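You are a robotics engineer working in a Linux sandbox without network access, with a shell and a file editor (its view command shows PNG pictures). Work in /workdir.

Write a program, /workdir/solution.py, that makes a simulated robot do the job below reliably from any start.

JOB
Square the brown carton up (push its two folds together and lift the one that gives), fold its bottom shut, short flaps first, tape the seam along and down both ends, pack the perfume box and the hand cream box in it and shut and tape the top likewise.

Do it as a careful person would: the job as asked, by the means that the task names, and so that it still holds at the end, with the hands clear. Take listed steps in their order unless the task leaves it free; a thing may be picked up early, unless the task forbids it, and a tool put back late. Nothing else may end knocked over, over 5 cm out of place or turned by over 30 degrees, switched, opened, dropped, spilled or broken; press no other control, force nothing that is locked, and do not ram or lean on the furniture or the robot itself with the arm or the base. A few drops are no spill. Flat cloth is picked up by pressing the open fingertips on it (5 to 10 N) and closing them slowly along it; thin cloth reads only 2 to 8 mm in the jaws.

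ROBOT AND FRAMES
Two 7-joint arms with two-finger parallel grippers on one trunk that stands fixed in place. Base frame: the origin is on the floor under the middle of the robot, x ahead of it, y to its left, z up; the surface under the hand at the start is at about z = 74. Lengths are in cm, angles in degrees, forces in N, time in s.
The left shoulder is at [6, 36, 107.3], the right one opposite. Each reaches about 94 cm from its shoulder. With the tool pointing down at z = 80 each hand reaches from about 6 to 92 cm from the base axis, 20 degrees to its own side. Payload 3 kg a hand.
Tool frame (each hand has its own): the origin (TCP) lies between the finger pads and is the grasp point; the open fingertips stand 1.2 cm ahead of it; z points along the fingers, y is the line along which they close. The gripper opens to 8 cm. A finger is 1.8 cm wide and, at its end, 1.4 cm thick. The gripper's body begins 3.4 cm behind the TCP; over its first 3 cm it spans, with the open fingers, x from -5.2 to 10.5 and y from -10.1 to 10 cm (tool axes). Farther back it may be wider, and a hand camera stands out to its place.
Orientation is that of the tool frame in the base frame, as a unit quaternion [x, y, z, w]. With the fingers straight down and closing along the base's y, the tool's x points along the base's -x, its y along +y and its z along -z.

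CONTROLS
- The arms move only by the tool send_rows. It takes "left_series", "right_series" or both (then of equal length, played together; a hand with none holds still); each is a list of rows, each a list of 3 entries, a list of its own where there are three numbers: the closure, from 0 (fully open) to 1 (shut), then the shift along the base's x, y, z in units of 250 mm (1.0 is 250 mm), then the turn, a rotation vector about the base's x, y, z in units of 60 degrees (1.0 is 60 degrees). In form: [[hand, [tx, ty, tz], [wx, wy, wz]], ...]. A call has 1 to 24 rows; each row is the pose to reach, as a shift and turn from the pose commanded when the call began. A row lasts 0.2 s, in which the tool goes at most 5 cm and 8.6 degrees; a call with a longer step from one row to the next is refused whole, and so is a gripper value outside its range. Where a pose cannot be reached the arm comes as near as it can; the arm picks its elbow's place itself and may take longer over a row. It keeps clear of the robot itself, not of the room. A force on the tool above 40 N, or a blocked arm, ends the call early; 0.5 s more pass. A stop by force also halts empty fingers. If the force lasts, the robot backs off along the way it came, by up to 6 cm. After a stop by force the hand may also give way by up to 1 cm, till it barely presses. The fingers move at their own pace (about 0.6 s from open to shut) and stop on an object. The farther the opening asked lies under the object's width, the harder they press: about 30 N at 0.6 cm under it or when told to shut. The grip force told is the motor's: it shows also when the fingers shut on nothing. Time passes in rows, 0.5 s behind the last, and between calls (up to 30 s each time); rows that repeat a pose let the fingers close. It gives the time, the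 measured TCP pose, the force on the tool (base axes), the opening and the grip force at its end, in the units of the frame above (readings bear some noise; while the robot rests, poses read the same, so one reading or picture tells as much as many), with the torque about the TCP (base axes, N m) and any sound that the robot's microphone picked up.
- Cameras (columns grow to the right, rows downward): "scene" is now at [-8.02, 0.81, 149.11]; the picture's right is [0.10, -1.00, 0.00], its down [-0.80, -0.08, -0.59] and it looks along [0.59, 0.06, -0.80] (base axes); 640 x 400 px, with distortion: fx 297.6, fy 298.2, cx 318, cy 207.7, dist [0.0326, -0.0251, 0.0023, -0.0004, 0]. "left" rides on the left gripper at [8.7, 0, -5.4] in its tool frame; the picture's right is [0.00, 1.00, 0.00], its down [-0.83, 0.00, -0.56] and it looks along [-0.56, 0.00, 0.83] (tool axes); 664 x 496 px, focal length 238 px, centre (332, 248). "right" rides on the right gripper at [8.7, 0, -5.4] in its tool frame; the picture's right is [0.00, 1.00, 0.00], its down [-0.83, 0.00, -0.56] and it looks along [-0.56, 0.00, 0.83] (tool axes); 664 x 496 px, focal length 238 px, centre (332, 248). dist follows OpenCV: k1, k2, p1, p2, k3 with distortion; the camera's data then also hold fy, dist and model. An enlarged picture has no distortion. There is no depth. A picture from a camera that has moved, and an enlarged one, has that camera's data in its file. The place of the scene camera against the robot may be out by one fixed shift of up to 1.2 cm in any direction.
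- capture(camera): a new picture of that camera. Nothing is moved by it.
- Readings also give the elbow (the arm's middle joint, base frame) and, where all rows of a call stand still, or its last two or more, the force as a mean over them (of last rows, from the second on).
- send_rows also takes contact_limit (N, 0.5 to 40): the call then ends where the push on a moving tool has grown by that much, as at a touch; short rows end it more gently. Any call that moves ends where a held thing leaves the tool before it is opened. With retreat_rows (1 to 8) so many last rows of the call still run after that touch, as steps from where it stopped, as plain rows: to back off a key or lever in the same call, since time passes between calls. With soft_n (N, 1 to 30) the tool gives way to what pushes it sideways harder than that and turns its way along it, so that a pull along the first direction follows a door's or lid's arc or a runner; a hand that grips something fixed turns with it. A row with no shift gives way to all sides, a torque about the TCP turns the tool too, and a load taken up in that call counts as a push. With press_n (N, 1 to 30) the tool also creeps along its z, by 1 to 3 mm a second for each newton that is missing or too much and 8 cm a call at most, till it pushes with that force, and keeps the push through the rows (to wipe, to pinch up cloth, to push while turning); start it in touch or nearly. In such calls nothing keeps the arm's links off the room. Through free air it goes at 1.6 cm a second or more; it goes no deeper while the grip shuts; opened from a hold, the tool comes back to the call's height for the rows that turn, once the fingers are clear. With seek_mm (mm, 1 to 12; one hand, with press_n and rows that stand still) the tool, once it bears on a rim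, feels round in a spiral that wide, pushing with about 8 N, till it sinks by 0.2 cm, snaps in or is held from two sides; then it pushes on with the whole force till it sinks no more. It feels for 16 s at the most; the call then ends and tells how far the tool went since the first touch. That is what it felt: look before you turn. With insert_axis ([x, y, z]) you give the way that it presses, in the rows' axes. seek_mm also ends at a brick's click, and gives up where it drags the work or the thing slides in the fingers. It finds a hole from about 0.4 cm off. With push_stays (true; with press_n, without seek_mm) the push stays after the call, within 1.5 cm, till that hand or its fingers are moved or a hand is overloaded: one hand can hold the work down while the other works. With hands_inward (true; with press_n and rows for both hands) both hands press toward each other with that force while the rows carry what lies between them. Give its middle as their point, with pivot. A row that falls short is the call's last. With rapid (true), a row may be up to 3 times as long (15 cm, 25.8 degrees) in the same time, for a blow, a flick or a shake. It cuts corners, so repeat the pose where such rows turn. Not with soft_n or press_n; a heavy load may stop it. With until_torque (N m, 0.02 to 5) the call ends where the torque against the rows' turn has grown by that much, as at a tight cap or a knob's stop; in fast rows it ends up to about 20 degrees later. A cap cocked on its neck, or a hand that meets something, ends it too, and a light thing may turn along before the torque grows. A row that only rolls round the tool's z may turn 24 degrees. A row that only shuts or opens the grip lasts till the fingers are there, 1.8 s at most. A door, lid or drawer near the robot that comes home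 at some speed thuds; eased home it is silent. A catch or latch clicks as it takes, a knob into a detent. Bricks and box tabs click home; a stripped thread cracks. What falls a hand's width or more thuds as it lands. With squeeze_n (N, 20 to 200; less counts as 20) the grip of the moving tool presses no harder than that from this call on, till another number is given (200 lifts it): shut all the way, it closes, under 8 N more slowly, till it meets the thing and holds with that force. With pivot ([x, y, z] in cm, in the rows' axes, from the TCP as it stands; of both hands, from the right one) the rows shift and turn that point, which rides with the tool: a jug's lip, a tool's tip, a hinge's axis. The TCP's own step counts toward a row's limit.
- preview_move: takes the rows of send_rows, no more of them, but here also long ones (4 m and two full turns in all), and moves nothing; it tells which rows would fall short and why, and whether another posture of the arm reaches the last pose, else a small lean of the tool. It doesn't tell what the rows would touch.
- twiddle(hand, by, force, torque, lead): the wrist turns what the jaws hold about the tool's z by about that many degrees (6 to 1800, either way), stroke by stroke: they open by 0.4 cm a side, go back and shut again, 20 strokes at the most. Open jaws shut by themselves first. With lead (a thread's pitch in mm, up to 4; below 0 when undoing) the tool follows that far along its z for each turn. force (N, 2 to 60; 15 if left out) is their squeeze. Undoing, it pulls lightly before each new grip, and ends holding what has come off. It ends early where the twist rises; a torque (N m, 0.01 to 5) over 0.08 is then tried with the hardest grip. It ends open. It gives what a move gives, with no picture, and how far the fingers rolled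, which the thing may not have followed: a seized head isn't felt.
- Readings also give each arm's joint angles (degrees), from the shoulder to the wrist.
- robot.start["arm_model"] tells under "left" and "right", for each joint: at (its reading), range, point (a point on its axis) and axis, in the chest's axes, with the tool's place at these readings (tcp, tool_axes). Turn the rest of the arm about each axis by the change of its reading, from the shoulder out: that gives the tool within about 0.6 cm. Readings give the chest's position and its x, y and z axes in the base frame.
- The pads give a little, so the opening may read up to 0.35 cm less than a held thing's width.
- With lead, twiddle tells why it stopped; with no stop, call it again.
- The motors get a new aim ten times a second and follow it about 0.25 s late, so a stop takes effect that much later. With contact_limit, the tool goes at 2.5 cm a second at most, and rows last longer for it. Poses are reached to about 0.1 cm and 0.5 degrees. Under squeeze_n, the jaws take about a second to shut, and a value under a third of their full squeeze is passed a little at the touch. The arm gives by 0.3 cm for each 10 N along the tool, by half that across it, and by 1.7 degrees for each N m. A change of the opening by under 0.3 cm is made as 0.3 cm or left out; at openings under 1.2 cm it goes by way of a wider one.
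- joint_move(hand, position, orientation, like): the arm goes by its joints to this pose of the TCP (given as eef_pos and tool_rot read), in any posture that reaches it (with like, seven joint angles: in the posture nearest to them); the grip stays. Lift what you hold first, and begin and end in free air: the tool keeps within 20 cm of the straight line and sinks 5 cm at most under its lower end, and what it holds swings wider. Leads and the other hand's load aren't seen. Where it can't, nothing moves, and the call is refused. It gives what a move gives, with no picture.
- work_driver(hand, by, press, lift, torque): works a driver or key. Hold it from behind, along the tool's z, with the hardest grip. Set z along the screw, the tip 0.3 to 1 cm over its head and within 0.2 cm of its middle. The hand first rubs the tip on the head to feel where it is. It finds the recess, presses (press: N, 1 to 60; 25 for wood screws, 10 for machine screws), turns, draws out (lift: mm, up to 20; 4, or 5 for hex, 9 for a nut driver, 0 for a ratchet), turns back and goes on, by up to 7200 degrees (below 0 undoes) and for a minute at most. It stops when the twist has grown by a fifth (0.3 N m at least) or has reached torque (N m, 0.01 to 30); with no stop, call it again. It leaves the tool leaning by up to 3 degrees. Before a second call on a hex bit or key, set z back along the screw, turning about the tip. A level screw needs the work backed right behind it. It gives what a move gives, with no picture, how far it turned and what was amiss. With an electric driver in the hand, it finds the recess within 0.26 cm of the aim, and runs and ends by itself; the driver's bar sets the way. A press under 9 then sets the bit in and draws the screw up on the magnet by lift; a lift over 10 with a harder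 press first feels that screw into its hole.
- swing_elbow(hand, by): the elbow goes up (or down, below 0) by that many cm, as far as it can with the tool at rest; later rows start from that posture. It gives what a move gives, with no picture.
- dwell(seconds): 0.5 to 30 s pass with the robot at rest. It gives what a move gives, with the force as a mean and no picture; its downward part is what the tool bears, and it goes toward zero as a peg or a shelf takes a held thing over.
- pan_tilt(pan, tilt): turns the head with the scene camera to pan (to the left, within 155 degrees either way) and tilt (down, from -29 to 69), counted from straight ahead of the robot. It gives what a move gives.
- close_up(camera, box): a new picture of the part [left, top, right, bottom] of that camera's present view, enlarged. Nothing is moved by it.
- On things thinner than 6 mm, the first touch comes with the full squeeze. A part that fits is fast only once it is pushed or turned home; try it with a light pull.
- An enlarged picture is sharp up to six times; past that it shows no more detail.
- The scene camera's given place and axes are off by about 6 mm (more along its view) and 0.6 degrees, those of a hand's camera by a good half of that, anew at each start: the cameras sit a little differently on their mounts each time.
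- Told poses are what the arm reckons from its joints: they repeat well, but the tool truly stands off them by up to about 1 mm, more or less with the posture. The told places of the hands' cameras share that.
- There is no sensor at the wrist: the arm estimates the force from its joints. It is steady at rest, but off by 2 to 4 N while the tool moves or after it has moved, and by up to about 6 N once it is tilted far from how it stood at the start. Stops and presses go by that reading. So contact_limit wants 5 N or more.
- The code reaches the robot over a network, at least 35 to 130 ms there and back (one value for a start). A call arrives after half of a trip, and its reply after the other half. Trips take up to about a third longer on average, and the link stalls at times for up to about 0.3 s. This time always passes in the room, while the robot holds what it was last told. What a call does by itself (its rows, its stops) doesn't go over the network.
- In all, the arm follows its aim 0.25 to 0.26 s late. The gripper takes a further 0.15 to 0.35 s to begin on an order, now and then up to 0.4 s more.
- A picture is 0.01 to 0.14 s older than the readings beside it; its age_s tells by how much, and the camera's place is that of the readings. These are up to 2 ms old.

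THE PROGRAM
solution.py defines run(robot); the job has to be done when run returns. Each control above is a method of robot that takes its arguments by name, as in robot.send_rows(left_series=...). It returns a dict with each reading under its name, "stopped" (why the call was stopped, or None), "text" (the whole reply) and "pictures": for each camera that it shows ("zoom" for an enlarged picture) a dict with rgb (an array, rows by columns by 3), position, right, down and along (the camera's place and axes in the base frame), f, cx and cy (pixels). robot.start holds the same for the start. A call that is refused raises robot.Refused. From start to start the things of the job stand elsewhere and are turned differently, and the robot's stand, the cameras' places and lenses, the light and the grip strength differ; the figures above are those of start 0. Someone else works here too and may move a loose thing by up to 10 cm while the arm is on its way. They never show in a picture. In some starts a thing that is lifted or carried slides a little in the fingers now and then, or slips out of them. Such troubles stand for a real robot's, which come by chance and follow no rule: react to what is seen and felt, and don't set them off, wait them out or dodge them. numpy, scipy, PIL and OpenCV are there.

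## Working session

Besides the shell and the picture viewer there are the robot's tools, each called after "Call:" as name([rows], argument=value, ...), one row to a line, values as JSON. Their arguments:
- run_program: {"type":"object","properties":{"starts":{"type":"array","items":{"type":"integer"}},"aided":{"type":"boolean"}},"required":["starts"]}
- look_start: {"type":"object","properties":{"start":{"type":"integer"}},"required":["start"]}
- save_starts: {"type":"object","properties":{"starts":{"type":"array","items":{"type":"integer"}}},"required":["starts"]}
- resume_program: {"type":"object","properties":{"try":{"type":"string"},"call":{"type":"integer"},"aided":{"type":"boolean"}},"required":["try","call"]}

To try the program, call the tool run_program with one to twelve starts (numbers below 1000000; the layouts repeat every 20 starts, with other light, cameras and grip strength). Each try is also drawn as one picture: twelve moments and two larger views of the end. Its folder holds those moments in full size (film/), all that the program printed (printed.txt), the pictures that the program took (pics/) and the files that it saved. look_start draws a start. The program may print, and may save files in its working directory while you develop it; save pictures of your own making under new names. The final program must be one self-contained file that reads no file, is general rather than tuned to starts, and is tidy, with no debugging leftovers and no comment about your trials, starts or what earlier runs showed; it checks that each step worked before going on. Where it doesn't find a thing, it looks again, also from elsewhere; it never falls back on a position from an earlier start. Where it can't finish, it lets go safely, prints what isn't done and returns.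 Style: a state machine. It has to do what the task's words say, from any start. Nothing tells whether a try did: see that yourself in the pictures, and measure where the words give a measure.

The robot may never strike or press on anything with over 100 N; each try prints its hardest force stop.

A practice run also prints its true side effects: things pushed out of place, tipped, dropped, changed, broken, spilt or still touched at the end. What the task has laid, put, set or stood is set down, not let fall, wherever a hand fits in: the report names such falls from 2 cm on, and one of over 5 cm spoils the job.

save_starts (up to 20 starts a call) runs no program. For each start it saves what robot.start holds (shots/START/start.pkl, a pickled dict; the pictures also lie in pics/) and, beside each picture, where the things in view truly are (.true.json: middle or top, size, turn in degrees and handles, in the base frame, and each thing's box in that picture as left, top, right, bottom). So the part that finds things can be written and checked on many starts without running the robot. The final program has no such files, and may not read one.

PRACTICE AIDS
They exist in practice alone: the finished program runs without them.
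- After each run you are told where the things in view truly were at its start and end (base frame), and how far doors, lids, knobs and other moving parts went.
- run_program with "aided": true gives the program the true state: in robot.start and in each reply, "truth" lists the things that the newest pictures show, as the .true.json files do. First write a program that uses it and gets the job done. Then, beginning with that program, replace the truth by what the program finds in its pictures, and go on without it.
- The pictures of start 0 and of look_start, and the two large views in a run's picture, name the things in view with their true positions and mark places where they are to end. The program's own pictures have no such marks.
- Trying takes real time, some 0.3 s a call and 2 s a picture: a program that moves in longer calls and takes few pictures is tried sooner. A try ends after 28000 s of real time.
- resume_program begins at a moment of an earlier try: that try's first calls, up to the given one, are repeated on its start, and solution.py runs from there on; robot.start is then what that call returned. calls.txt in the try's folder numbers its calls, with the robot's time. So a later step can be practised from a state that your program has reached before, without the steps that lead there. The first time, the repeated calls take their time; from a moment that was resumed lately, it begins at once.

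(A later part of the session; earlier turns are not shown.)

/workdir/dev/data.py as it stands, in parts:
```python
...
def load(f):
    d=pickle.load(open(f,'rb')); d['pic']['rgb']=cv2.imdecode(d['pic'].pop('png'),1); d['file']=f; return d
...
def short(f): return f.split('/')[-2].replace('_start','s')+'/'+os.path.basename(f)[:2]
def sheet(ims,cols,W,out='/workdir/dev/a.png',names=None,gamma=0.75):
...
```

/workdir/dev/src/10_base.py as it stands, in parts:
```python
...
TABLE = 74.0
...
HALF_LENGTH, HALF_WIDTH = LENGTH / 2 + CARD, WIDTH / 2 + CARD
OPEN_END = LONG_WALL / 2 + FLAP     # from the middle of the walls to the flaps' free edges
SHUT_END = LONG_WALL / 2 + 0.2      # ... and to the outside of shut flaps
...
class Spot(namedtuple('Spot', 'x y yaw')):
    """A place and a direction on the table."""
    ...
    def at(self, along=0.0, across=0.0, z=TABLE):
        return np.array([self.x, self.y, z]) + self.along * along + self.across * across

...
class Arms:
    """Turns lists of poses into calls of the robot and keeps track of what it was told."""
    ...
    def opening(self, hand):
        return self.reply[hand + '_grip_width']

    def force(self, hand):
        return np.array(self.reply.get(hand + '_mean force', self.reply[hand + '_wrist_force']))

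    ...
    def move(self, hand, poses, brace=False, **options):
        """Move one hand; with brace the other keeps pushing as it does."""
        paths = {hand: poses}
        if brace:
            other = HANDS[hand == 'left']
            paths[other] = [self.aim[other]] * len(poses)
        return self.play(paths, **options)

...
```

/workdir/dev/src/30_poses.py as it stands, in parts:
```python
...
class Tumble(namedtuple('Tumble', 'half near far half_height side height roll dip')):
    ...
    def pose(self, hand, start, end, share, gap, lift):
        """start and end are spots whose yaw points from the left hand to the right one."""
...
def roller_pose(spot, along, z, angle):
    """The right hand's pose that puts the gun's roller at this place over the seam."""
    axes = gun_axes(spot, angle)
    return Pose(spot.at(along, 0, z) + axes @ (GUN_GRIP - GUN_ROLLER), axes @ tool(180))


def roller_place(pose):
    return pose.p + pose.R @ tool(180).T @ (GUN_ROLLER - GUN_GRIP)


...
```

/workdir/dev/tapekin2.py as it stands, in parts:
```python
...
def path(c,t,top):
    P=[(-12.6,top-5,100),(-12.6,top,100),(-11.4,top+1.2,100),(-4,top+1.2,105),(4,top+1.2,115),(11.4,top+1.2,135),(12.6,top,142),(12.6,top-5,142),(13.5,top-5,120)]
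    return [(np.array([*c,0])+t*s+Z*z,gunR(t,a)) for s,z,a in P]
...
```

```bash
cd /workdir; cat dev/data.py; ls runs/060_start6 | head -80; ls runs/060_start4/*tail* runs/060_start2/*tail*
```

```text
import pickle,glob,cv2,numpy as np,os
def load(f):
    d=pickle.load(open(f,'rb')); d['pic']['rgb']=cv2.imdecode(d['pic'].pop('png'),1); d['file']=f; return d
def files(pat,runs='05[4-9]*|0[6-9]*|1*'):
    return sorted(f for r in runs.split('|') for f in glob.glob('/workdir/runs/%s/*%s.pkl'%(r,pat)))
def short(f): return f.split('/')[-2].replace('_start','s')+'/'+os.path.basename(f)[:2]
def sheet(ims,cols,W,out='/workdir/dev/a.png',names=None,gamma=0.75):
    o=[]
    for k,im in enumerate(ims):
        if im.ndim==2: im=np.dstack([im]*3)
        im=cv2.resize(im,(W,int(im.shape[0]*W/im.shape[1])),interpolation=cv2.INTER_AREA)
        im=((im/255.)**gamma*255).astype('uint8')
        if names: cv2.putText(im,names[k],(2,11),0,.4,(255,255,0),1)
        o.append(im)
    H=max(i.shape[0] for i in o); M=np.zeros((H*((len(o)+cols-1)//cols),W*cols,3),'uint8')
    for k,i in enumerate(o): M[k//cols*H:k//cols*H+i.shape[0],k%cols*W:k%cols*W+W]=i
    cv2.imwrite(out,M[...,::-1])
01_survey_scene.pkl
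02_surveyz_zoom.pkl
03_flat_left.pkl
04_flat_right.pkl
05_flat_left.pkl
06_flat_right.pkl
07_flat_left.pkl
08_flat_right.pkl
09_carton_zoom.pkl
10_carton_zoom.pkl
11_carton_zoom.pkl
12_carton_zoom.pkl
13_gun_right.pkl
14_heldgun_right.pkl
15_heldgun_right.pkl
16_heldgun_right.pkl
17_heldgun_right.pkl
18_gun_right.pkl
19_carton_zoom.pkl
20_tail_left.pkl
21_carton_zoom.pkl
22_carton_zoom.pkl
23_carton_zoom.pkl
24_box_left.pkl
25_held_left.pkl
26_packed_left.pkl
27_carton_zoom.pkl
28_box_left.pkl
29_held_left.pkl
30_packed_left.pkl
31_carton_zoom.pkl
32_carton_zoom.pkl
33_carton_zoom.pkl
34_gun_right.pkl
35_heldgun_right.pkl
36_heldgun_right.pkl
37_heldgun_right.pkl
38_heldgun_right.pkl
39_gun_right.pkl
40_carton_zoom.pkl
41_tail_left.pkl
calls.txt
film
film.png
log.txt
pics
printed.txt
solution.py
runs/060_start2/20_tail_left.pkl
runs/060_start4/28_tail_left.pkl
runs/060_start4/49_tail_left.pkl
```

```bash
cd /workdir; cat > /tmp/a.py <<'E'
exec(open('/workdir/dev/v.py').read())
ims=[];names=[]
for f in ['060_start6/19_carton_zoom','060_start6/20_tail_left','060_start6/40_carton_zoom','060_start6/41_tail_left','060_start4/28_tail_left','060_start4/49_tail_left','060_start2/20_tail_left','060_start0/'+os.path.basename(sorted(glob.glob('runs/060_start0/*tail*'))[0])[:-4]]:
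    d=load('/workdir/runs/'+f+'.pkl'); ims.append(d['pic']['rgb']); names.append(f)
sheet(ims,4,450,names=names,gamma=0.6)
E
python3 /tmp/a.py
```

```text
(no output)
```

View /workdir/dev/a.png

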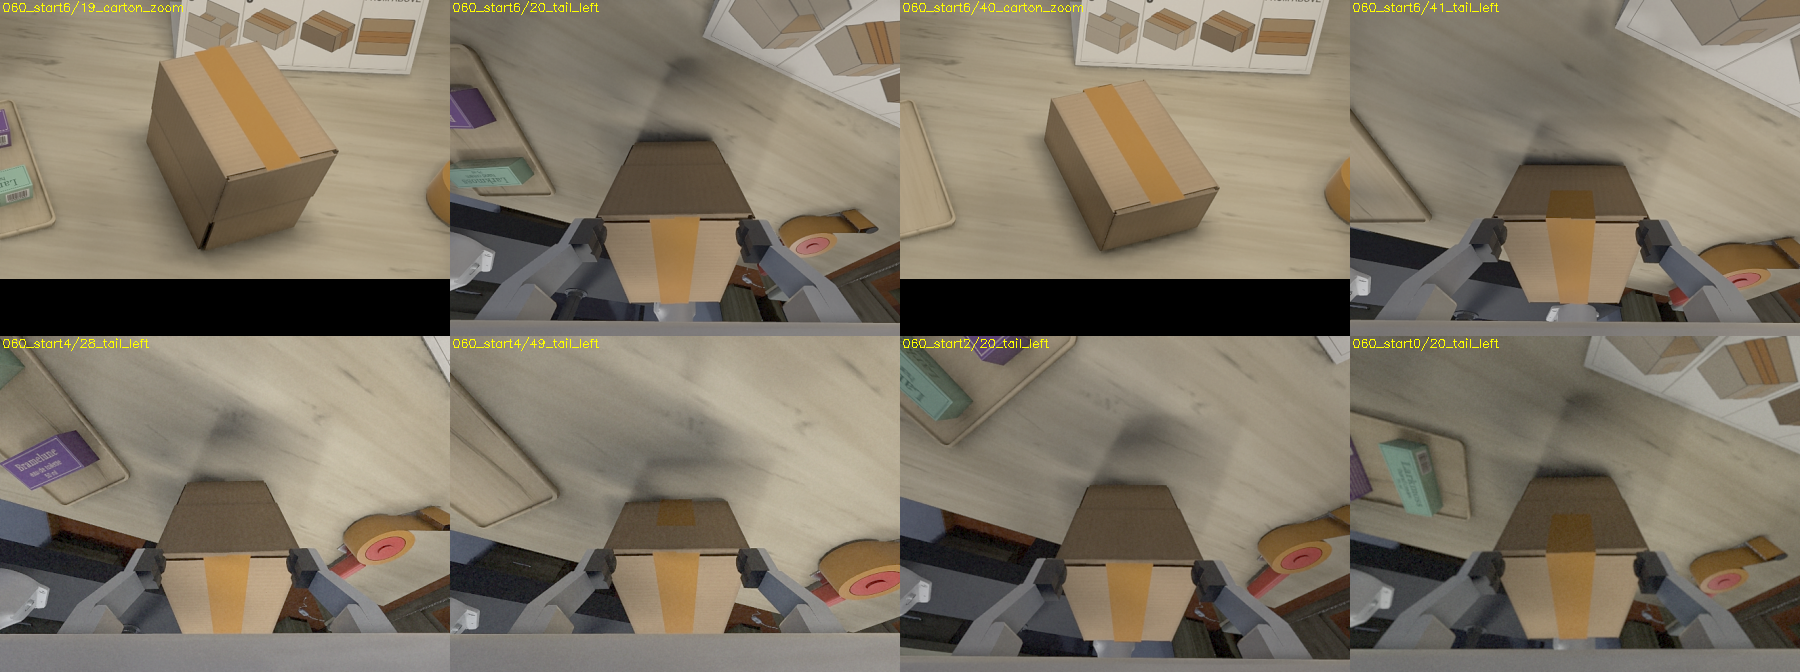

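```bash
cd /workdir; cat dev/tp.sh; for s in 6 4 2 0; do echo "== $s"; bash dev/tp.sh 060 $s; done
```

```text
#!/bin/bash
# taping lines only: tp.sh RUN START
grep "ROLLER\|^CARTON\|FAILED\|Trouble" /workdir/runs/$1_start$2/log.txt | sed -E 's/ e\[[^]]*\]//g; s/ w[0-9.]+ J\[[^]]*\]//g; s/ l \[[^]]*\]/ L/; s/ r \[[^]]*\]/ R/; s/.(ripheard:|heard:|rip,).,?//g' | cut -c1-170
== 6
CARTON lying (0, 0) [51.9 -19.6 260.0] true [51.5 -20.2 260.0] Kw=87 rw=93 []
CARTON bottom up (0, 0) [53.0 -13.0 245.0] true [53.1 -13.0 245.2] Kw=90 lw=90 rw=90 []
CARTON bottom up (90, 0) [53.0 -13.0 245.0] true [53.1 -13.0 245.2] Kw=90 lbf=93 lw=90 rbf=94 rw=90 []
CARTON bottom up (90, 49) [53.0 -13.0 205.0] true [53.4 -12.9 205.9] Kbf=50 Kw=89 fbf=50 lbf=93 rbf=94 rw=91 []
   t=178 free L F[-4.5 -1.1 15.3] | R F[-1.1 1.1 -4.8] | ROLLER -15.10 -0.06 -5.53 Ft 0.6 set()
   t=181 rolled -11.4 -5.5 L F[-4.6 -1.4 17.1] | R F[3.0 2.1 -6.6] | ROLLER -11.90 -0.01 -5.44 Ft -3.6 set()
   t=183 rolled -11.4 -3.5 L F[-4.6 -1.4 17.1] | R F[3.5 2.4 -5.0] | ROLLER -11.85 0.02 -3.50 Ft -4.2 set()
   t=187 rolled -10.7 1.9 L F[-4.6 -1.2 17.0] | R F[-0.5 2.3 -6.2] | ROLLER -10.68 -0.01 1.88 Ft -0.5 set()
   t=190 top L F[-4.5 -1.1 16.9] | R F[0.8 2.3 -2.0] | ROLLER -10.73 -0.00 1.22 Ft -1.7 set()
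   t=194 rolled -5.0 1.1 L F[-4.3 -1.2 16.8] | R F[-1.1 0.5 2.1] | ROLLER -5.01 -0.02 1.22 Ft 0.8 {'rip',}
   t=203 rolled 9.0 0.9 L F[-0.5 -1.0 -0.8] | R F[-0.7 1.3 0.1] | ROLLER 8.86 -0.05 1.06 Ft 0.1 {'rip',}
   t=216 rolled 13.7 -1.8 L F[-3.5 0.4 17.2] | R F[-1.1 1.1 -4.4] | ROLLER 13.76 0.05 -1.87 Ft 0.5 {'rip',}
   t=218 rolled 12.1 -1.8 L F[-3.2 0.2 16.9] | R F[-4.3 0.4 -4.8] | ROLLER 12.27 -0.02 -1.94 Ft 3.8 {'rip',}
   t=221 rolled 12.1 -5.5 L F[-3.4 0.4 17.1] | R F[-2.9 -1.0 -3.0] | ROLLER 12.20 0.03 -5.62 Ft 3.0 set()
   t=223 rolled 12.1 -5.5 L F[-3.3 0.4 17.0] | R F[-1.7 0.1 -6.9] | ROLLER 12.15 0.09 -5.60 Ft 1.5 set()
   t=225 rolled 12.1 -5.5 L F[-3.4 0.4 17.0] | R F[-2.7 0.1 -4.9] | ROLLER 12.28 0.04 -5.59 Ft 2.4 {'snap'}
CARTON bottom up taped [53.0 -13.0 205.0] true [53.4 -13.0 205.9] Kbf=90 Ktf=1 Kw=89 fbf=90 lbf=93 rbf=94 rw=91 []
CARTON on end (0, 0) [53.0 -13.0 183.0] true [53.2 -13.1 183.0] Kbf=90 Ktf=1 Kw=89 rbf=94 rw=91 []
CARTON upright (0, 0) [53.0 -13.0 195.0] true [53.0 -12.9 194.3] Ktf=1 Kw=89 lw=91 [('[54.6 26.5 76.4]', 114.0, 0), ('[43.8 21.3 76.2]', 119.0, 0)]
CARTON upright (0, -47) [53.0 -13.0 245.0] true None Ktf=-49 ftf=-49 lbf=92 lw=91 [('[54.6 26.5 76.4]', 114.0, 0), ('[43.8 21.3 76.2]', 119.0, 0)]
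CARTON upright (0, -47) [53.0 -13.0 245.0] true None Ktf=-49 ftf=-49 lbf=90 lw=91 [('[53.0 -13.1 76.3]', -25.0, 0), ('[43.8 21.3 76.2]', 119.0, 0)]
CARTON upright (0, -47) [53.0 -13.0 245.0] true None Ktf=-49 ftf=-49 lbf=90 lw=91 [('[53.0 -13.1 76.3]', -25.0, 0), ('[52.9 -13.1 79.9]', -25.0, 0)]
CARTON upright (90, -47) [53.0 -13.0 245.0] true None Ktf=-49 ftf=-49 lbf=90 ltf=94 lw=91 rtf=93 [('[53.0 -13.1 76.3]', -25.0, 0), ('[52.9 -13.1 79.9]', -25.0, 0)]
CARTON upright (90, 49) [53.0 -13.0 205.0] true [53.1 -12.9 205.1] Ktf=49 Kw=89 ftf=49 ltf=94 lw=91 [('[53.0 -13.0 76.3]', -64.0, 0), ('[52.9 -12.9 79.9]', -64.0, 0)]
   t=482 free L F[-4.5 1.3 15.3] | R F[-0.5 1.8 -4.7] | ROLLER -14.99 -0.02 -5.44 Ft -0.3 set()
   t=485 rolled -11.4 -5.5 L F[-5.3 1.7 16.4] | R F[2.2 3.2 -4.3] | ROLLER -11.91 -0.04 -5.46 Ft -3.4 set()
   t=487 rolled -11.4 -3.5 L F[-5.7 2.2 17.9] | R F[3.4 2.9 -5.2] | ROLLER -11.87 -0.01 -3.53 Ft -4.3 set()
   t=491 rolled -10.7 1.9 L F[-5.3 1.8 16.3] | R F[-0.7 0.8 -6.1] | ROLLER -10.66 0.00 1.91 Ft 0.3 {'rip'}
   t=494 top L F[-5.3 1.7 16.3] | R F[-1.3 0.8 -2.5] | ROLLER -10.66 0.00 1.23 Ft 0.8 {'rip'}
   t=498 rolled -5.0 1.1 L F[-5.5 2.3 18.0] | R F[0.0 2.9 1.6] | ROLLER -5.15 0.01 1.26 Ft -1.2 {'rip',}
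   t=508 rolled 9.0 0.9 L F[-0.8 -0.6 0.4] | R F[-1.6 1.0 -0.5] | ROLLER 8.76 0.08 1.09 Ft 1.1 {'rip',}
   t=520 rolled 13.7 -1.8 L F[-6.3 2.4 18.4] | R F[-0.6 0.9 -3.8] | ROLLER 13.75 -0.01 -1.88 Ft 0.2 {'rip',}
   t=523 rolled 12.1 -1.8 L F[-6.1 2.2 18.2] | R F[-4.3 -0.6 -5.4] | ROLLER 12.30 0.01 -1.96 Ft 4.2 {'rip',}
   t=525 rolled 12.1 -5.5 L F[-6.0 2.2 18.3] | R F[-3.6 -0.5 -4.2] | ROLLER 12.25 0.01 -5.61 Ft 3.5 set()
   t=527 rolled 12.1 -5.5 L F[-6.1 2.2 18.2] | R F[-1.6 0.1 -6.5] | ROLLER 12.09 0.04 -5.54 Ft 1.4 set()
   t=529 rolled 12.1 -5.5 L F[-5.8 2.1 18.1] | R F[-4.4 -1.1 -4.7] | ROLLER 12.25 0.02 -5.52 Ft 4.4 {'snap'}
CARTON upright taped [53.0 -13.0 205.0] true [53.1 -12.9 204.9] Ktf=90 Kw=89 ftf=90 ltf=94 lw=91 [('[53.0 -13.0 76.3]', -64.0, 0), ('[52.9 -12.9 79.9]', -64.0, 0)]
== 4
CARTON lying (0, 0) [51.7 -21.3 250.0] true [51.4 -21.3 250.0] Kw=87 rw=93 []
CARTON bottom up (0, 0) [53.0 -13.0 245.0] true [53.0 -13.0 244.6] Kw=90 lw=90 rw=90 []
CARTON bottom up (90, 0) [53.0 -13.0 245.0] true [53.0 -12.9 244.0] Kw=90 lbf=92 lw=90 rbf=95 rw=90 []
CARTON bottom up (90, 49) [53.0 -13.0 205.0] true [52.8 -13.3 205.9] Kbf=50 Kw=89 fbf=50 lbf=92 rbf=95 rw=91 []
   t=206 free L F[0.5 -0.0 17.0] | R F[1.8 5.9 -2.5] | ROLLER -15.05 -0.07 -5.50 Ft -4.1 set()
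   t=210 rolled -11.4 -5.5 L F[0.2 -0.2 19.6] | R F[3.8 7.2 -1.9] | ROLLER -11.75 0.00 -5.40 Ft -6.5 set()
   t=212 rolled -11.4 -3.5 L F[0.3 -0.2 19.5] | R F[3.6 7.2 -2.6] | ROLLER -11.72 0.02 -3.48 Ft -6.3 set()
   t=215 rolled -10.7 1.9 L F[0.4 -0.3 19.5] | R F[0.5 5.0 -2.9] | ROLLER -10.61 0.04 1.93 Ft -2.6 set()
   t=219 top L F[0.5 -0.3 19.4] | R F[1.6 6.6 1.1] | ROLLER -10.59 0.05 1.20 Ft -4.2 {'rip'}
   t=223 rolled -5.0 1.1 L F[0.6 -0.3 19.2] | R F[1.6 6.3 5.1] | ROLLER -5.12 -0.11 1.24 Ft -4.1 {'rip'}
   t=231 rolled 9.0 0.9 L F[1.1 1.9 0.9] | R F[0.2 5.4 3.8] | ROLLER 8.72 0.02 1.11 Ft -2.5 {'rip'}
   t=243 rolled 13.7 -1.8 L F[-0.3 0.2 18.2] | R F[0.7 5.9 -2.3] | ROLLER 13.67 -0.05 -1.80 Ft -3.1 {'rip'}
   t=246 rolled 12.1 -1.8 L F[-0.2 0.3 18.1] | R F[-2.2 5.0 -2.5] | ROLLER 12.28 -0.15 -1.95 Ft -0.1 {'rip'}
   t=248 rolled 12.1 -5.5 L F[-0.2 0.3 18.2] | R F[-1.3 3.0 -3.6] | ROLLER 12.15 -0.16 -5.65 Ft -0.1 set()
   t=250 rolled 12.1 -5.5 L F[0.0 -0.0 18.3] | R F[-1.8 4.6 -2.3] | ROLLER 12.10 -0.09 -5.53 Ft -0.3 {'snap'}
CARTON bottom up taped [53.0 -13.0 205.0] true [52.8 -13.2 205.7] Kbf=90 Kw=89 fbf=90 lbf=92 rbf=95 rw=91 []
CARTON on end (0, 0) [53.0 -13.0 183.0] true [53.2 -12.8 183.7] Kbf=90 Kw=89 rw=91 []
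CARTON upright (0, 0) [53.0 -13.0 195.0] true [53.0 -13.1 194.3] Kw=89 lw=91 [('[55.7 18.7 76.4]', -45.0, 0), ('[63.8 27.5 76.2]', -40.0, 0)]
CARTON upright (0, -47) [53.0 -13.0 245.0] true None Ktf=-49 ftf=-50 lbf=91 lw=91 [('[55.7 18.7 76.4]', -45.0, 0), ('[63.8 27.5 76.2]', -40.0, 0)]
CARTON upright (0, -47) [53.0 -13.0 245.0] true None Ktf=-49 ftf=-50 lbf=91 lw=91 [('[52.9 -13.0 76.3]', 155.0, 0), ('[63.8 27.5 76.2]', -40.0, 0)]
CARTON upright (0, -47) [53.0 -13.0 245.0] true None Ktf=-49 ftf=-50 lbf=91 lw=91 [('[52.9 -13.0 76.3]', 155.0, 0), ('[52.8 -12.9 79.9]', 155.0, 0)]
CARTON upright (90, -47) [53.0 -13.0 245.0] true None Ktf=-49 ftf=-50 lbf=90 ltf=93 lw=91 rtf=95 [('[52.9 -13.0 76.3]', 155.0, 0), ('[52.8 -12.9 79.9]', 155.0, 0)]
CARTON upright (90, 49) [53.0 -13.0 205.0] true [52.9 -13.1 205.9] Ktf=49 Kw=89 ftf=49 ltf=93 lw=91 [('[53.0 -12.9 76.3]', 116.0, 0), ('[52.9 -12.8 79.9]', 116.0, 0)]
   t=508 free L F[-0.2 2.6 15.8] | R F[2.3 5.3 -3.0] | ROLLER -15.04 0.02 -5.51 Ft -4.3 set()
   t=512 rolled -11.4 -5.5 L F[-0.9 3.5 17.9] | R F[4.0 7.6 -2.7] | ROLLER -11.93 0.04 -5.40 Ft -6.8 {'rip'}
   t=514 rolled -11.4 -3.5 L F[-0.9 3.4 17.9] | R F[4.6 7.2 -3.3] | ROLLER -11.86 0.03 -3.46 Ft -7.2 {'rip'}
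   t=518 rolled -10.7 1.9 L F[-0.7 3.4 17.9] | R F[0.9 6.0 -3.2] | ROLLER -10.71 0.06 1.96 Ft -3.3 {'rip'}
   t=522 top L F[-0.6 3.1 17.8] | R F[1.9 5.1 0.2] | ROLLER -10.79 0.03 1.11 Ft -3.9 {'rip','snap,'}
   t=525 rolled -5.0 1.0 L F[-0.4 3.0 17.5] | R F[2.5 5.9 5.9] | ROLLER -5.03 0.04 1.18 Ft -4.7 {'snap,','rip',}
   t=535 rolled 9.0 0.8 L F[2.8 0.3 2.3] | R F[0.4 5.1 5.0] | ROLLER 8.77 -0.06 1.00 Ft -2.5 {'snap,','rip',}
   t=547 rolled 13.7 -1.8 L F[-0.6 3.8 18.5] | R F[0.9 6.0 -2.5] | ROLLER 13.75 -0.12 -1.87 Ft -3.3 {'snap,','rip',}
   t=550 rolled 12.1 -1.8 L F[-0.3 3.7 18.3] | R F[-3.1 3.9 -1.6] | ROLLER 12.39 -0.10 -1.98 Ft 1.1 {'snap,','rip',}
   t=552 rolled 12.1 -5.5 L F[-0.2 3.6 18.2] | R F[-2.0 3.7 -1.1] | ROLLER 12.34 -0.09 -5.69 Ft 0.2 set()
   t=554 rolled 12.1 -5.5 L F[-0.3 3.8 18.4] | R F[-0.9 5.5 -3.0] | ROLLER 12.20 -0.05 -5.63 Ft -1.5 {'snap','snap,'}
CARTON upright taped [53.0 -13.0 205.0] true [52.9 -13.2 205.4] Ktf=90 Kw=89 ftf=90 ltf=93 lw=91 [('[53.0 -13.0 76.3]', 116.0, 0), ('[53.0 -12.9 79.9]', 116.0, 0)]
== 2
CARTON lying (0, 0) [54.3 -22.7 274.0] true [54.1 -23.0 274.0] Kw=87 lw=93 rw=93 []
CARTON bottom up (0, 0) [53.0 -18.0 245.0] true [53.2 -18.1 244.8] Kw=90 lw=90 rw=90 []
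CARTON bottom up (90, 0) [53.0 -18.0 245.0] true [53.2 -18.1 244.9] Kw=90 lbf=93 lw=90 rbf=95 rw=90 []
CARTON bottom up (90, 49) [53.0 -18.0 205.0] true [52.5 -18.4 205.1] Kbf=50 Ktf=1 Kw=90 fbf=50 lbf=93 lw=90 rbf=95 rw=90 []
   t=180 free L F[-0.7 0.9 15.9] | R F[1.2 1.3 -4.7] | ROLLER -14.99 -0.06 -5.35 Ft -1.7 set()
   t=184 rolled -11.4 -5.5 L F[-0.8 0.3 17.8] | R F[3.3 3.1 -4.0] | ROLLER -11.73 0.00 -5.50 Ft -4.3 set()
   t=186 rolled -11.4 -3.5 L F[-0.7 0.3 17.8] | R F[3.7 1.8 -3.5] | ROLLER -11.73 0.07 -3.53 Ft -4.1 set()
   t=189 rolled -10.7 1.9 L F[-0.6 0.3 17.8] | R F[1.6 2.1 -4.2] | ROLLER -10.61 0.01 1.89 Ft -2.3 set()
   t=195 top L F[-0.6 0.2 17.7] | R F[1.8 0.5 -2.2] | ROLLER -10.91 -0.02 0.63 Ft -1.8 {'rip',}
   t=198 rolled -5.0 0.5 L F[-0.8 1.1 17.8] | R F[3.0 2.6 11.6] | ROLLER -5.31 -0.23 1.17 Ft -3.8 {'rip',}
   t=207 rolled 9.0 0.3 L F[0.2 -0.2 -0.5] | R F[1.0 2.9 7.8] | ROLLER 8.66 -0.11 0.89 Ft -2.1 {'rip',}
   t=220 rolled 13.7 -1.8 L F[-2.5 1.2 17.9] | R F[0.1 1.6 -2.2] | ROLLER 13.95 -0.05 -1.96 Ft -0.7 {'rip',}
   t=222 rolled 12.1 -1.8 L F[0.4 1.6 17.4] | R F[-8.4 -2.8 0.5] | ROLLER 12.97 -0.12 -2.22 Ft 8.8 {'rip',}
   t=225 rolled 12.1 -5.5 L F[0.1 1.9 17.5] | R F[-7.0 -0.9 -1.9] | ROLLER 12.92 -0.12 -5.95 Ft 6.8 {'rip',}
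   t=227 rolled 12.1 -5.5 L F[0.6 2.0 17.6] | R F[-5.3 -0.3 -5.4] | ROLLER 12.87 -0.13 -5.90 Ft 5.0 {'snap',}
CARTON bottom up taped [53.0 -18.0 205.0] true [52.6 -18.4 205.4] Kbf=91 Ktf=1 Kw=90 fbf=91 lbf=96 lw=90 rbf=97 rw=90 []
CARTON on end (0, 0) [53.0 -18.0 183.0] true [53.2 -18.0 183.3] Kbf=91 Ktf=1 Kw=90 fbf=91 lbf=96 ltf=1 rw=90 []
CARTON upright (0, 0) [53.0 -18.0 195.0] true [53.0 -18.0 194.8] Kbf=91 Ktf=1 Kw=90 lbf=96 ltf=1 lw=90 [('[76.9 11.3 76.4]', 52.0, 0), ('[67.2 18.3 76.2]', 56.0, 0)]
CARTON upright (0, -47) [53.0 -18.0 245.0] true [53.0 -18.2 244.9] Ktf=-50 Kw=90 ftf=-50 lbf=95 ltf=1 lw=90 [('[76.9 11.3 76.4]', 52.0, 0), ('[67.2 18.3 76.2]', 56.0, 0)]
CARTON upright (0, -47) [53.0 -18.0 245.0] true [53.0 -18.2 244.9] Ktf=-50 Kw=90 ftf=-50 lbf=95 ltf=1 lw=90 [('[53.1 -18.0 76.3]', -25.0, 0), ('[67.2 18.3 76.2]', 56.0, 0
CARTON upright (0, -47) [53.0 -18.0 245.0] true [53.0 -18.2 244.9] Ktf=-50 Kw=90 ftf=-50 lbf=95 ltf=1 lw=90 [('[53.1 -18.0 76.3]', -25.0, 0), ('[53.1 -18.0 79.9]', -25.0,
CARTON upright (90, -47) [53.0 -18.0 245.0] true [53.0 -18.1 244.9] Ktf=-50 Kw=90 ftf=-50 lbf=94 ltf=93 lw=90 rtf=94 [('[53.1 -17.9 76.3]', -25.0, 0), ('[53.2 -17.8 79.9]
CARTON upright (90, 49) [53.0 -18.0 205.0] true [53.0 -18.1 205.7] Kbf=90 Ktf=49 Kw=90 ftf=49 lbf=93 ltf=93 lw=90 rtf=94 [('[53.3 -18.0 76.3]', -64.0, 1), ('[53.4 -18.0 7
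   t=481 FAILED L F[-1.4 1.6 -0.4] | R F[-0.2 1.6 -4.2]
    raise Trouble('the %s hand did not reach its pose' % hand)
<run_path>.Trouble: the left hand did not reach its pose
== 0
CARTON lying (0, 0) [52.4 -23.5 250.0] true [52.1 -23.5 250.0] Kw=88 lw=92 rw=92 []
CARTON bottom up (0, 0) [53.0 -13.0 245.0] true [53.0 -13.0 245.3] Kw=91 lw=89 rw=89 []
CARTON bottom up (90, 0) [53.0 -13.0 245.0] true [53.0 -13.0 245.2] Kw=91 lbf=93 lw=89 rbf=96 rw=89 []
CARTON bottom up (90, 49) [53.0 -13.0 205.0] true [53.2 -12.9 205.9] Kbf=50 Kw=90 fbf=50 lbf=93 rbf=95 rw=90 []
   t=184 free L F[-2.2 0.5 15.6] | R F[2.2 -2.3 -0.3] | ROLLER -15.00 -0.05 -5.47 Ft -1.0 set()
   t=188 rolled -11.4 -5.5 L F[-2.8 0.1 18.0] | R F[6.5 0.5 -1.2] | ROLLER -12.17 0.02 -5.41 Ft -6.1 set()
   t=189 rolled -11.4 -3.5 L F[-2.8 0.1 18.0] | R F[5.7 0.2 -1.2] | ROLLER -12.07 0.05 -3.43 Ft -5.2 {'rip'}
   t=193 rolled -10.7 1.9 L F[-2.2 0.4 18.0] | R F[1.2 -2.2 -1.2] | ROLLER -10.69 0.10 1.90 Ft -0.2 {'rip'}
   t=196 top L F[-1.9 0.3 17.8] | R F[2.4 -1.5 2.4] | ROLLER -10.69 0.02 1.39 Ft -1.5 {'rip'}
   t=200 rolled -5.0 1.3 L F[-1.8 0.3 17.8] | R F[2.3 -0.9 6.1] | ROLLER -5.01 0.05 1.37 Ft -1.7 {'rip'}
   t=209 rolled 9.0 1.1 L F[-1.0 0.6 0.7] | R F[-0.3 -0.7 5.3] | ROLLER 8.86 0.05 1.22 Ft 0.6 {'rip'}
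   t=222 rolled 13.7 -1.8 L F[-0.2 2.0 18.6] | R F[0.7 -2.8 -1.2] | ROLLER 13.74 0.06 -1.85 Ft 0.5 {'rip'}
   t=224 rolled 12.1 -1.8 L F[0.0 2.2 18.6] | R F[-4.1 -4.1 0.1] | ROLLER 12.48 -0.01 -2.03 Ft 5.4 {'rip'}
   t=227 rolled 12.1 -5.5 L F[-0.2 2.2 18.6] | R F[-1.6 -1.9 -1.1] | ROLLER 12.43 -0.09 -5.77 Ft 2.3 {'rip'}
   t=229 rolled 12.1 -5.5 L F[0.1 1.9 18.5] | R F[-1.6 -3.1 -0.8] | ROLLER 12.36 -0.02 -5.67 Ft 2.8 {'rip'}
   t=231 rolled 12.1 -5.5 L F[0.1 2.0 18.7] | R F[-3.1 -3.7 -1.5] | ROLLER 12.51 -0.07 -5.65 Ft 4.4 {'snap',}
CARTON bottom up taped [53.0 -13.0 205.0] true [53.2 -12.9 205.7] Kbf=90 Ktf=1 Kw=90 fbf=90 lbf=93 rbf=95 rw=90 []
CARTON on end (0, 0) [53.0 -13.0 183.0] true [53.2 -13.0 183.0] Kbf=90 Ktf=1 Kw=90 rbf=94 rw=90 []
CARTON upright (0, 0) [53.0 -13.0 195.0] true [53.0 -13.1 194.7] Ktf=1 Kw=90 lw=90 [('[50.8 27.9 76.4]', -174.0, 0), ('[52.7 16.1 76.2]', -169.0, 0)]
CARTON upright (0, -47) [53.0 -13.0 245.0] true [52.8 -13.2 244.6] Ktf=-50 Kw=90 ftf=-49 lbf=92 lw=90 [('[50.8 27.9 76.4]', -174.0, 0), ('[52.7 16.1 76.2]', -169.0, 0)]
CARTON upright (0, -47) [53.0 -13.0 245.0] true [52.8 -13.2 244.6] Ktf=-50 Kw=90 ftf=-49 lbf=92 lw=90 [('[53.0 -13.0 76.3]', 155.0, 0), ('[52.7 16.1 76.2]', -169.0, 0)]
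CARTON upright (0, -47) [53.0 -13.0 245.0] true [52.8 -13.2 244.6] Ktf=-50 Kw=90 ftf=-49 lbf=92 lw=90 [('[53.0 -13.0 76.3]', 155.0, 0), ('[53.0 -13.0 79.9]', 155.0, 0)]
CARTON upright (90, -47) [53.0 -13.0 245.0] true None Ktf=-50 ftf=-49 lbf=91 ltf=93 lw=90 rtf=94 [('[53.0 -12.9 76.3]', 155.0, 0), ('[53.0 -12.8 79.9]', 155.0, 0)]
CARTON upright (90, 49) [53.0 -13.0 205.0] true [53.0 -12.9 205.4] Ktf=49 Kw=90 ftf=49 ltf=93 lw=90 [('[53.3 -13.0 76.3]', 116.0, 0), ('[53.3 -12.9 79.9]', 116.0, 0)]
   t=490 free L F[-3.1 -1.0 15.5] | R F[1.2 -0.8 -2.3] | ROLLER -15.06 0.12 -5.51 Ft -0.7 set()
   t=494 rolled -11.4 -5.5 L F[-4.2 -0.2 18.2] | R F[5.6 2.0 -0.3] | ROLLER -12.06 -0.06 -5.39 Ft -6.0 {'rip'}
   t=495 rolled -11.4 -3.5 L F[-4.2 -0.1 18.3] | R F[7.5 2.6 -2.2] | ROLLER -11.98 -0.07 -3.46 Ft -7.9 {'snap,','rip'}
   t=499 rolled -10.7 1.9 L F[-4.0 -0.1 18.2] | R F[1.7 -0.6 -1.3] | ROLLER -10.61 -0.03 1.96 Ft -1.3 {'snap,','rip'}
   t=503 top L F[-3.8 -0.2 17.8] | R F[0.1 -1.9 1.9] | ROLLER -10.61 -0.03 1.21 Ft 0.7 {'snap,','rip'}
   t=507 rolled -5.0 1.1 L F[-3.7 -0.4 17.8] | R F[1.9 1.0 6.7] | ROLLER -5.05 -0.04 1.21 Ft -2.2 {'rip','snap,'}
   t=516 rolled 9.0 0.9 L F[-0.9 -0.8 0.7] | R F[-0.1 -2.1 2.8] | ROLLER 8.79 0.05 1.11 Ft 0.9 {'rip','snap,'}
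   t=529 rolled 13.7 -1.8 L F[-4.9 5.7 17.7] | R F[0.1 -1.2 -2.1] | ROLLER 13.63 -0.07 -1.80 Ft 0.4 {'rip','snap,'}
   t=532 rolled 12.1 -1.8 L F[-2.2 3.9 17.6] | R F[-4.9 -4.1 -0.5] | ROLLER 12.51 -0.07 -2.05 Ft 6.1 {'rip','snap,'}
   t=534 rolled 12.1 -5.5 L F[-2.3 3.7 18.2] | R F[-3.1 -2.6 1.6] | ROLLER 12.47 -0.10 -5.72 Ft 3.9 {'snap,','rip'}
   t=536 rolled 12.1 -5.5 L F[-2.3 3.8 18.3] | R F[-3.7 -2.3 -2.1] | ROLLER 12.39 -0.07 -5.67 Ft 4.3 {'snap,','rip'}
CARTON upright taped [53.0 -13.0 205.0] true [53.0 -12.9 205.1] Ktf=90 Kw=90 ftf=90 ltf=93 lw=90 [('[53.4 -13.0 76.3]', 116.0, 0), ('[53.4 -12.9 79.9]', 116.0, 0)]
```

```bash
cd /workdir; head -c 600 runs/060_start6/calls.txt; echo; awk '{print substr($0,1,150)}' runs/060_start6/calls.txt | sed -n 72,104p; grep heldgun runs/060_start{0,2,4,6}/log.txt | cut -c1-140; cat dev/exp.sh
```

```text
1 1.2 s send_rows
2 2.5 s joint_move
3 3.8 s joint_move
4 4.0 s capture
5 4.1 s close_up
6 8.3 s send_rows
7 8.4 s capture
8 8.5 s capture
9 9.6 s send_rows
10 11.8 s send_rows
11 14.6 s send_rows
12 15.6 s send_rows
13 15.7 s capture
14 15.8 s capture
15 21.6 s send_rows
16 23.0 s send_rows
17 23.1 s capture
18 23.2 s capture
19 24.4 s send_rows
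20 26.2 s send_rows
21 28.8 s send_rows
22 32.0 s send_rows
23 37.4 s send_rows
24 38.6 s send_rows
25 40.0 s send_rows
26 41.9 s send_rows
27 47.3 s send_rows
28 61.9 s dwell
29 65.7 s send_rows
30 66.7 s send_rows
31 68.6 s send_rows
32 71.3 s joint
72 169.2 s send_rows
73 172.7 s send_rows
74 175.1 s send_rows
75 177.5 s send_rows
76 177.6 s capture
77 181.2 s send_rows
78 183.0 s send_rows
79 186.8 s send_rows
80 190.2 s send_rows
81 193.8 s send_rows
82 196.5 s send_rows
83 201.9 s send_rows
84 203.3 s send_rows
85 206.3 s send_rows
86 208.2 s send_rows
87 210.6 s send_rows
88 216.0 s send_rows
89 218.4 s send_rows
90 221.0 s send_rows
91 222.8 s send_rows
92 224.6 s send_rows
93 225.9 s send_rows
94 227.9 s send_rows
95 231.8 s send_rows
96 231.9 s capture
97 236.5 s send_rows
98 238.1 s send_rows
99 240.7 s send_rows
100 241.6 s send_rows
101 241.7 s capture
102 244.3 s send_rows
103 245.6 s joint_move
104 246.7 s joint_move
runs/060_start0/log.txt:heldgun gripped 30.4 ('[-3.8 1.8 -0.0]', 18.0, 0)
runs/060_start0/log.txt:heldgun raised 30.2 ('[-3.9 1.7 -0.0]', -79.0, 90)
runs/060_start0/log.txt:heldgun ready 30.3 ('[-4.0 1.8 -0.1]', 25.0, 90)
runs/060_start0/log.txt:heldgun back 30.1 ('[-4.1 1.8 -0.1]', -171.0, 90)
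runs/060_start0/log.txt:heldgun gripped 30.2 ('[-3.7 1.8 -0.0]', 18.0, 0)
runs/060_start0/log.txt:heldgun raised 29.9 ('[-3.8 1.7 -0.1]', -100.0, 90)
runs/060_start0/log.txt:heldgun ready 30.0 ('[-3.8 1.7 -0.0]', 23.0, 90)
runs/060_start0/log.txt:heldgun back 30.4 ('[-4.0 1.8 -0.0]', -7.0, 90)
runs/060_start2/log.txt:heldgun gripped 43.1 ('[-3.8 1.6 0.1]', 17.0, 0)
runs/060_start2/log.txt:heldgun raised 43.0 ('[-3.8 1.7 0.1]', -113.0, 90)
runs/060_start2/log.txt:heldgun ready 43.4 ('[-3.8 1.7 0.1]', 20.0, 89)
runs/060_start2/log.txt:heldgun back 42.3 ('[-3.8 1.7 0.2]', -149.0, 90)
runs/060_start2/log.txt:heldgun gripped 43.4 ('[-3.9 1.7 -0.1]', 16.0, 0)
runs/060_start2/log.txt:heldgun raised 42.6 ('[-3.9 1.7 -0.1]', -101.0, 90)
runs/060_start4/log.txt:heldgun gripped 20.5 ('[-3.8 1.7 -0.0]', -4.0, 0)
runs/060_start4/log.txt:heldgun raised 21.2 ('[-3.8 1.7 0.2]', 116.0, 91)
runs/060_start4/log.txt:heldgun ready 20.9 ('[-3.8 1.7 0.1]', 35.0, 91)
runs/060_start4/log.txt:heldgun back 21.0 ('[-4.0 1.6 0.1]', 126.0, 91)
runs/060_start4/log.txt:heldgun gripped 20.9 ('[-3.8 1.7 -0.0]', -4.0, 0)
runs/060_start4/log.txt:heldgun raised 21.1 ('[-3.8 1.7 0.1]', 116.0, 92)
runs/060_start4/log.txt:heldgun ready 20.7 ('[-3.8 1.8 0.1]', 36.0, 92)
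runs/060_start4/log.txt:heldgun back 21.1 ('[-3.9 1.7 0.1]', 111.0, 91)
runs/060_start6/log.txt:heldgun gripped 20.5 ('[-3.8 1.7 -0.0]', -3.0, 0)
runs/060_start6/log.txt:heldgun raised 19.8 ('[-3.8 1.8 0.1]', 110.0, 92)
runs/060_start6/log.txt:heldgun ready 20.0 ('[-3.7 1.7 0.2]', 39.0, 92)
runs/060_start6/log.txt:heldgun back 19.9 ('[-3.9 1.7 0.2]', 103.0, 92)
runs/060_start6/log.txt:heldgun gripped 19.9 ('[-3.9 1.7 0.1]', -3.0, 0)
runs/060_start6/log.txt:heldgun raised 20.3 ('[-3.9 1.8 0.2]', 110.0, 92)
runs/060_start6/log.txt:heldgun ready 19.6 ('[-3.8 1.8 0.2]', 40.0, 92)
runs/060_start6/log.txt:heldgun back 20.0 ('[-4.1 1.7 0.2]', 105.0, 91)
cd /workdir/dev/src; cat 10_base.py 30_poses.py 40_job.py truth_eyes.py dev_tail.py $1 > /workdir/solution.py; python3 -m py_compile /workdir/solution.py
```

```bash
cd /workdir; cat > /tmp/a.py <<'E'
exec(open('/workdir/dev/v.py').read())
ims=[];names=[]
for r in ['060_start0','060_start2','060_start4','059_start15']:
  for f in sorted(glob.glob('/workdir/runs/%s/*carton_zoom.pkl'%r)):
    d=load(f)
    if d.get('flaps')=='taped': ims.append(d['pic']['rgb'][40:400,120:520]); names.append(short(f))
sheet(ims,7,260,names=names,gamma=0.6)
E
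python3 /tmp/a.py
```

```text
(no output)
```

View /workdir/dev/a.png

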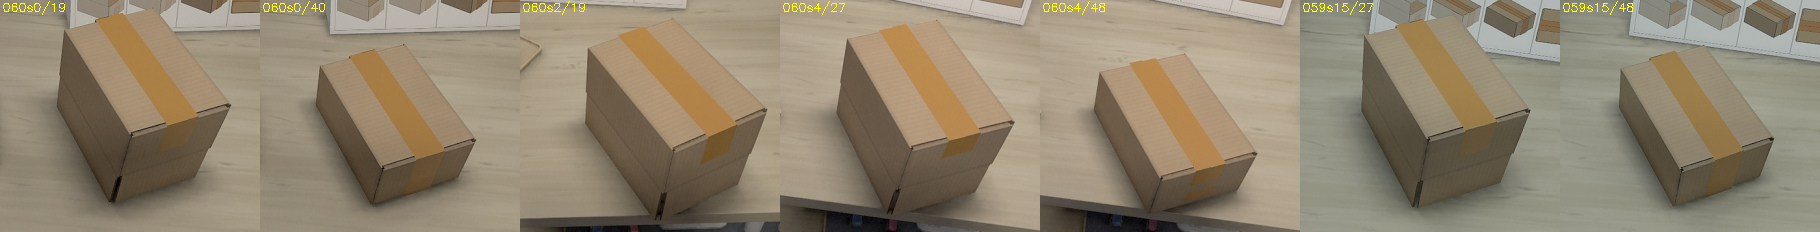

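```bash
cd /workdir; cat > /tmp/e1.py <<'E'


def run(robot):
    arms=Arms(robot); arms.closure['right']=1.0
    spot=Spot(53.4,-12.95,205.5); top=TABLE+OPEN_END+SHUT_END; far=-HALF_LENGTH-1.2
    def go(al,h,a,step=0.5,hold=2):
        arms.sounds=''; arms.move('right',[roller_pose(spot,al,top+h,a)],step=step,hold=hold)
        q=roller_place(arms.pose('right'))-spot.at(z=top); r=arms.reply
        print('cmd %.2f %.1f a%d defl %.2f dz %.2f Ft %.1f Fz %.1f T %.2f w %.2f %s'%(al-far,h,a,al-q@spot.along,q[2]-h,arms.force('right')@spot.along,arms.force('right')[2],np.array(r['right_ft_torque'])@spot.across,arms.opening('right'),arms.sounds))
    go(far-1,-5.5,98)
    for b in np.arange(0,3.1,.5): go(far+b,-5.5,98)
    for h in np.arange(-5,-1,.75): go(far+3,h,98)
    for b in (2,1,0,-1,-2): go(far+b,-1.25,98)
    robot.close_up(camera='scene',box=[250,60,450,260])
E
bash dev/exp.sh /tmp/e1.py
```

```text
(no output)
```

Call:
resume_program(try="060_start6", call=76, aided=true)

```text
start 6: the program ran to its end; ended at 203 s after 20 calls; force stops 0; side effects: parcel back bottom is still touched; parcel front bottom is still touched; parcel gun is still touched; picture: runs/061_start6/film.png
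truly, at the start (base frame, cm): brown carton middle [46.7, -8.9, 74.2], turned -107.0 degrees; perfume box middle [54.6, 26.5, 76.4], turned 114.0 degrees; brown carton inside top [42.6, -7.6, 81.8], turned -107.0 degrees; hand cream box middle [43.8, 21.3, 76.2], turned 119.0 degrees; brown carton back top flap middle [50.5, -25.7, 75.1], turned to 0.0 degrees (shut 90.0, open 0.0); brown carton back wall middle [42.3, -23.2, 75.1], turned to 178.0 degrees (shut 90.0, open 0.0); brown carton front top flap middle [54.9, -11.4, 74.2], turned to 0.0 degrees (shut 90.0, open 0.0); brown carton left top flap middle [55.6, -7.9, 74.8], turned to 0.0 degrees (shut 90.0, open 0.0); wooden tray middle [49.2, 23.9, 74.6], turned -154.0 degrees; brown carton left wall middle [47.7, -5.5, 74.8], turned to 2.0 degrees (shut 90.0, open 0.0); brown carton back bottom flap middle [34.0, -20.6, 75.1], turned to 0.0 degrees (shut 90.0, open 0.0); brown carton front bottom flap middle [38.4, -6.3, 74.2], turned to 0.0 degrees (shut 90.0, open 0.0); brown carton left bottom flap middle [39.8, -3.1, 74.8], turned to 0.0 degrees (shut 90.0, open 0.0); red tape gun middle [50.8, -50.8, 76.9], turned -3.0 degrees; carton leaflet middle [90.5, -25.0, 87.3], turned -84.0 degrees
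truly, at the end (base frame, cm): brown carton middle [50.0, -6.1, 86.4], turned -155.0 degrees; perfume box middle [54.6, 26.5, 76.4], turned 114.0 degrees; hand cream box middle [43.8, 21.3, 76.2], turned 119.0 degrees; brown carton right bottom flap middle [46.6, -16.0, 90.6], turned to 93.9 degrees (shut 90.0, open 0.0); red tape gun middle [69.4, -5.2, 104.6], turned 39.0 degrees; brown carton right wall middle [43.2, -17.7, 86.4], turned to 90.9 degrees (shut 90.0, open 0.0); brown carton front bottom flap middle [51.6, -9.5, 91.2], turned to 90.5 degrees (shut 90.0, open 0.0); brown carton back bottom flap middle [55.1, -16.4, 91.2], turned to 90.5 degrees (shut 90.0, open 0.0); brown carton back wall middle [56.7, -19.9, 86.4], turned to 89.1 degrees (shut 90.0, open 0.0); brown carton right top flap middle [43.2, -17.7, 78.2], turned to 0.0 degrees (shut 90.0, open 0.0); brown carton left bottom flap middle [60.1, -9.9, 90.6], turned to 93.1 degrees (shut 90.0, open 0.0); brown carton front top flap middle [50.0, -6.1, 77.8], turned to 0.0 degrees (shut 90.0, open 0.0); brown carton back top flap middle [56.7, -19.8, 77.8], turned to 1.2 degrees (shut 90.0, open 0.0); brown carton left wall middle [63.5, -8.2, 86.4], turned to 90.9 degrees (shut 90.0, open 0.0); brown carton left top flap middle [63.5, -8.2, 78.2], turned to -0.0 degrees (shut 90.0, open 0.0); carton leaflet middle [90.5, -25.0, 87.3], turned -84.0 degrees
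truly, parts that move: brown carton back top flap turns from 90 (shut) to 0 (open) degrees: 0 at the start, 0 to 1.3 on the way, 1.2 at the end; brown carton back wall turns from 90 (shut) to 0 (open) degrees: 178 at the start, 45 to 178 on the way, 89.1 at the end; brown carton front top flap turns from 90 (shut) to 0 (open) degrees: 0 at the start, -0.1 to 0.3 on the way, 0 at the end; brown carton left top flap turns from 90 (shut) to 0 (open) degrees: 0 at the start, 0 to 0 on the way, -0 at the end; brown carton left wall turns from 90 (shut) to 0 (open) degrees: 2 at the start, 2 to 135 on the way, 90.9 at the end; brown carton back bottom flap turns from 90 (shut) to 0 (open) degrees: 0 at the start, 0 to 90.5 on the way, 90.5 at the end; brown carton front bottom flap turns from 90 (shut) to 0 (open) degrees: 0 at the start, 0 to 90.5 on the way, 90.5 at the end; brown carton left bottom flap turns from 90 (shut) to 0 (open) degrees: 0 at the start, 0 to 155.2 on the way, 93.1 at the end
cmd -1.00 -5.5 a98 defl 0.08 dz -0.01 Ft -0.6 Fz -4.9 T -0.19 w 2.20 
cmd 0.00 -5.5 a98 defl 0.12 dz 0.01 Ft 0.6 Fz -6.0 T -0.18 w 2.20 
cmd 0.50 -5.5 a98 defl 0.19 dz 0.05 Ft -0.7 Fz -6.6 T 0.18 w 2.20 
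cmd 1.00 -5.5 a98 defl 0.37 dz -0.03 Ft -4.6 Fz -5.1 T 0.31 w 2.23 
cmd 1.50 -5.5 a98 defl 0.46 dz 0.04 Ft -3.7 Fz -5.5 T 0.33 w 2.27 
cmd 2.00 -5.5 a98 defl 0.47 dz -0.00 Ft -4.0 Fz -6.2 T 0.58 w 2.30 
cmd 2.50 -5.5 a98 defl 0.50 dz 0.03 Ft -5.4 Fz -5.4 T 0.36 w 2.38 
cmd 3.00 -5.5 a98 defl 0.57 dz 0.07 Ft -6.8 Fz -5.5 T 0.66 w 2.41 
cmd 3.00 -5.0 a98 defl 0.42 dz -0.04 Ft -5.3 Fz -7.0 T 0.36 w 2.45 
cmd 3.00 -4.2 a98 defl 0.41 dz -0.04 Ft -5.2 Fz -6.0 T 0.50 w 2.45 heard: rip
cmd 3.00 -3.5 a98 defl 0.40 dz -0.06 Ft -3.4 Fz -6.2 T 0.34 w 2.45 
cmd 3.00 -2.8 a98 defl 0.40 dz -0.04 Ft -3.7 Fz -5.9 T 0.36 w 2.45 
cmd 3.00 -2.0 a98 defl 0.38 dz 0.00 Ft -2.2 Fz -5.9 T 0.42 w 2.45 
cmd 3.00 -1.2 a98 defl 0.35 dz -0.04 Ft -3.6 Fz -6.2 T 0.39 w 2.45 
cmd 2.00 -1.2 a98 defl 0.08 dz -0.03 Ft -1.4 Fz -6.6 T 0.05 w 2.34 
cmd 1.00 -1.2 a98 defl 0.14 dz -0.02 Ft -0.7 Fz -4.8 T -0.08 w 2.23 
cmd 0.00 -1.2 a98 defl -0.06 dz -0.03 Ft 0.4 Fz -5.5 T -0.21 w 2.20 
cmd -1.00 -1.2 a98 defl -0.03 dz 0.06 Ft 0.8 Fz -6.2 T -0.23 w 2.20 
cmd -2.00 -1.2 a98 defl 0.04 dz -0.02 Ft 1.7 Fz -6.1 T -0.14 w 2.20
```

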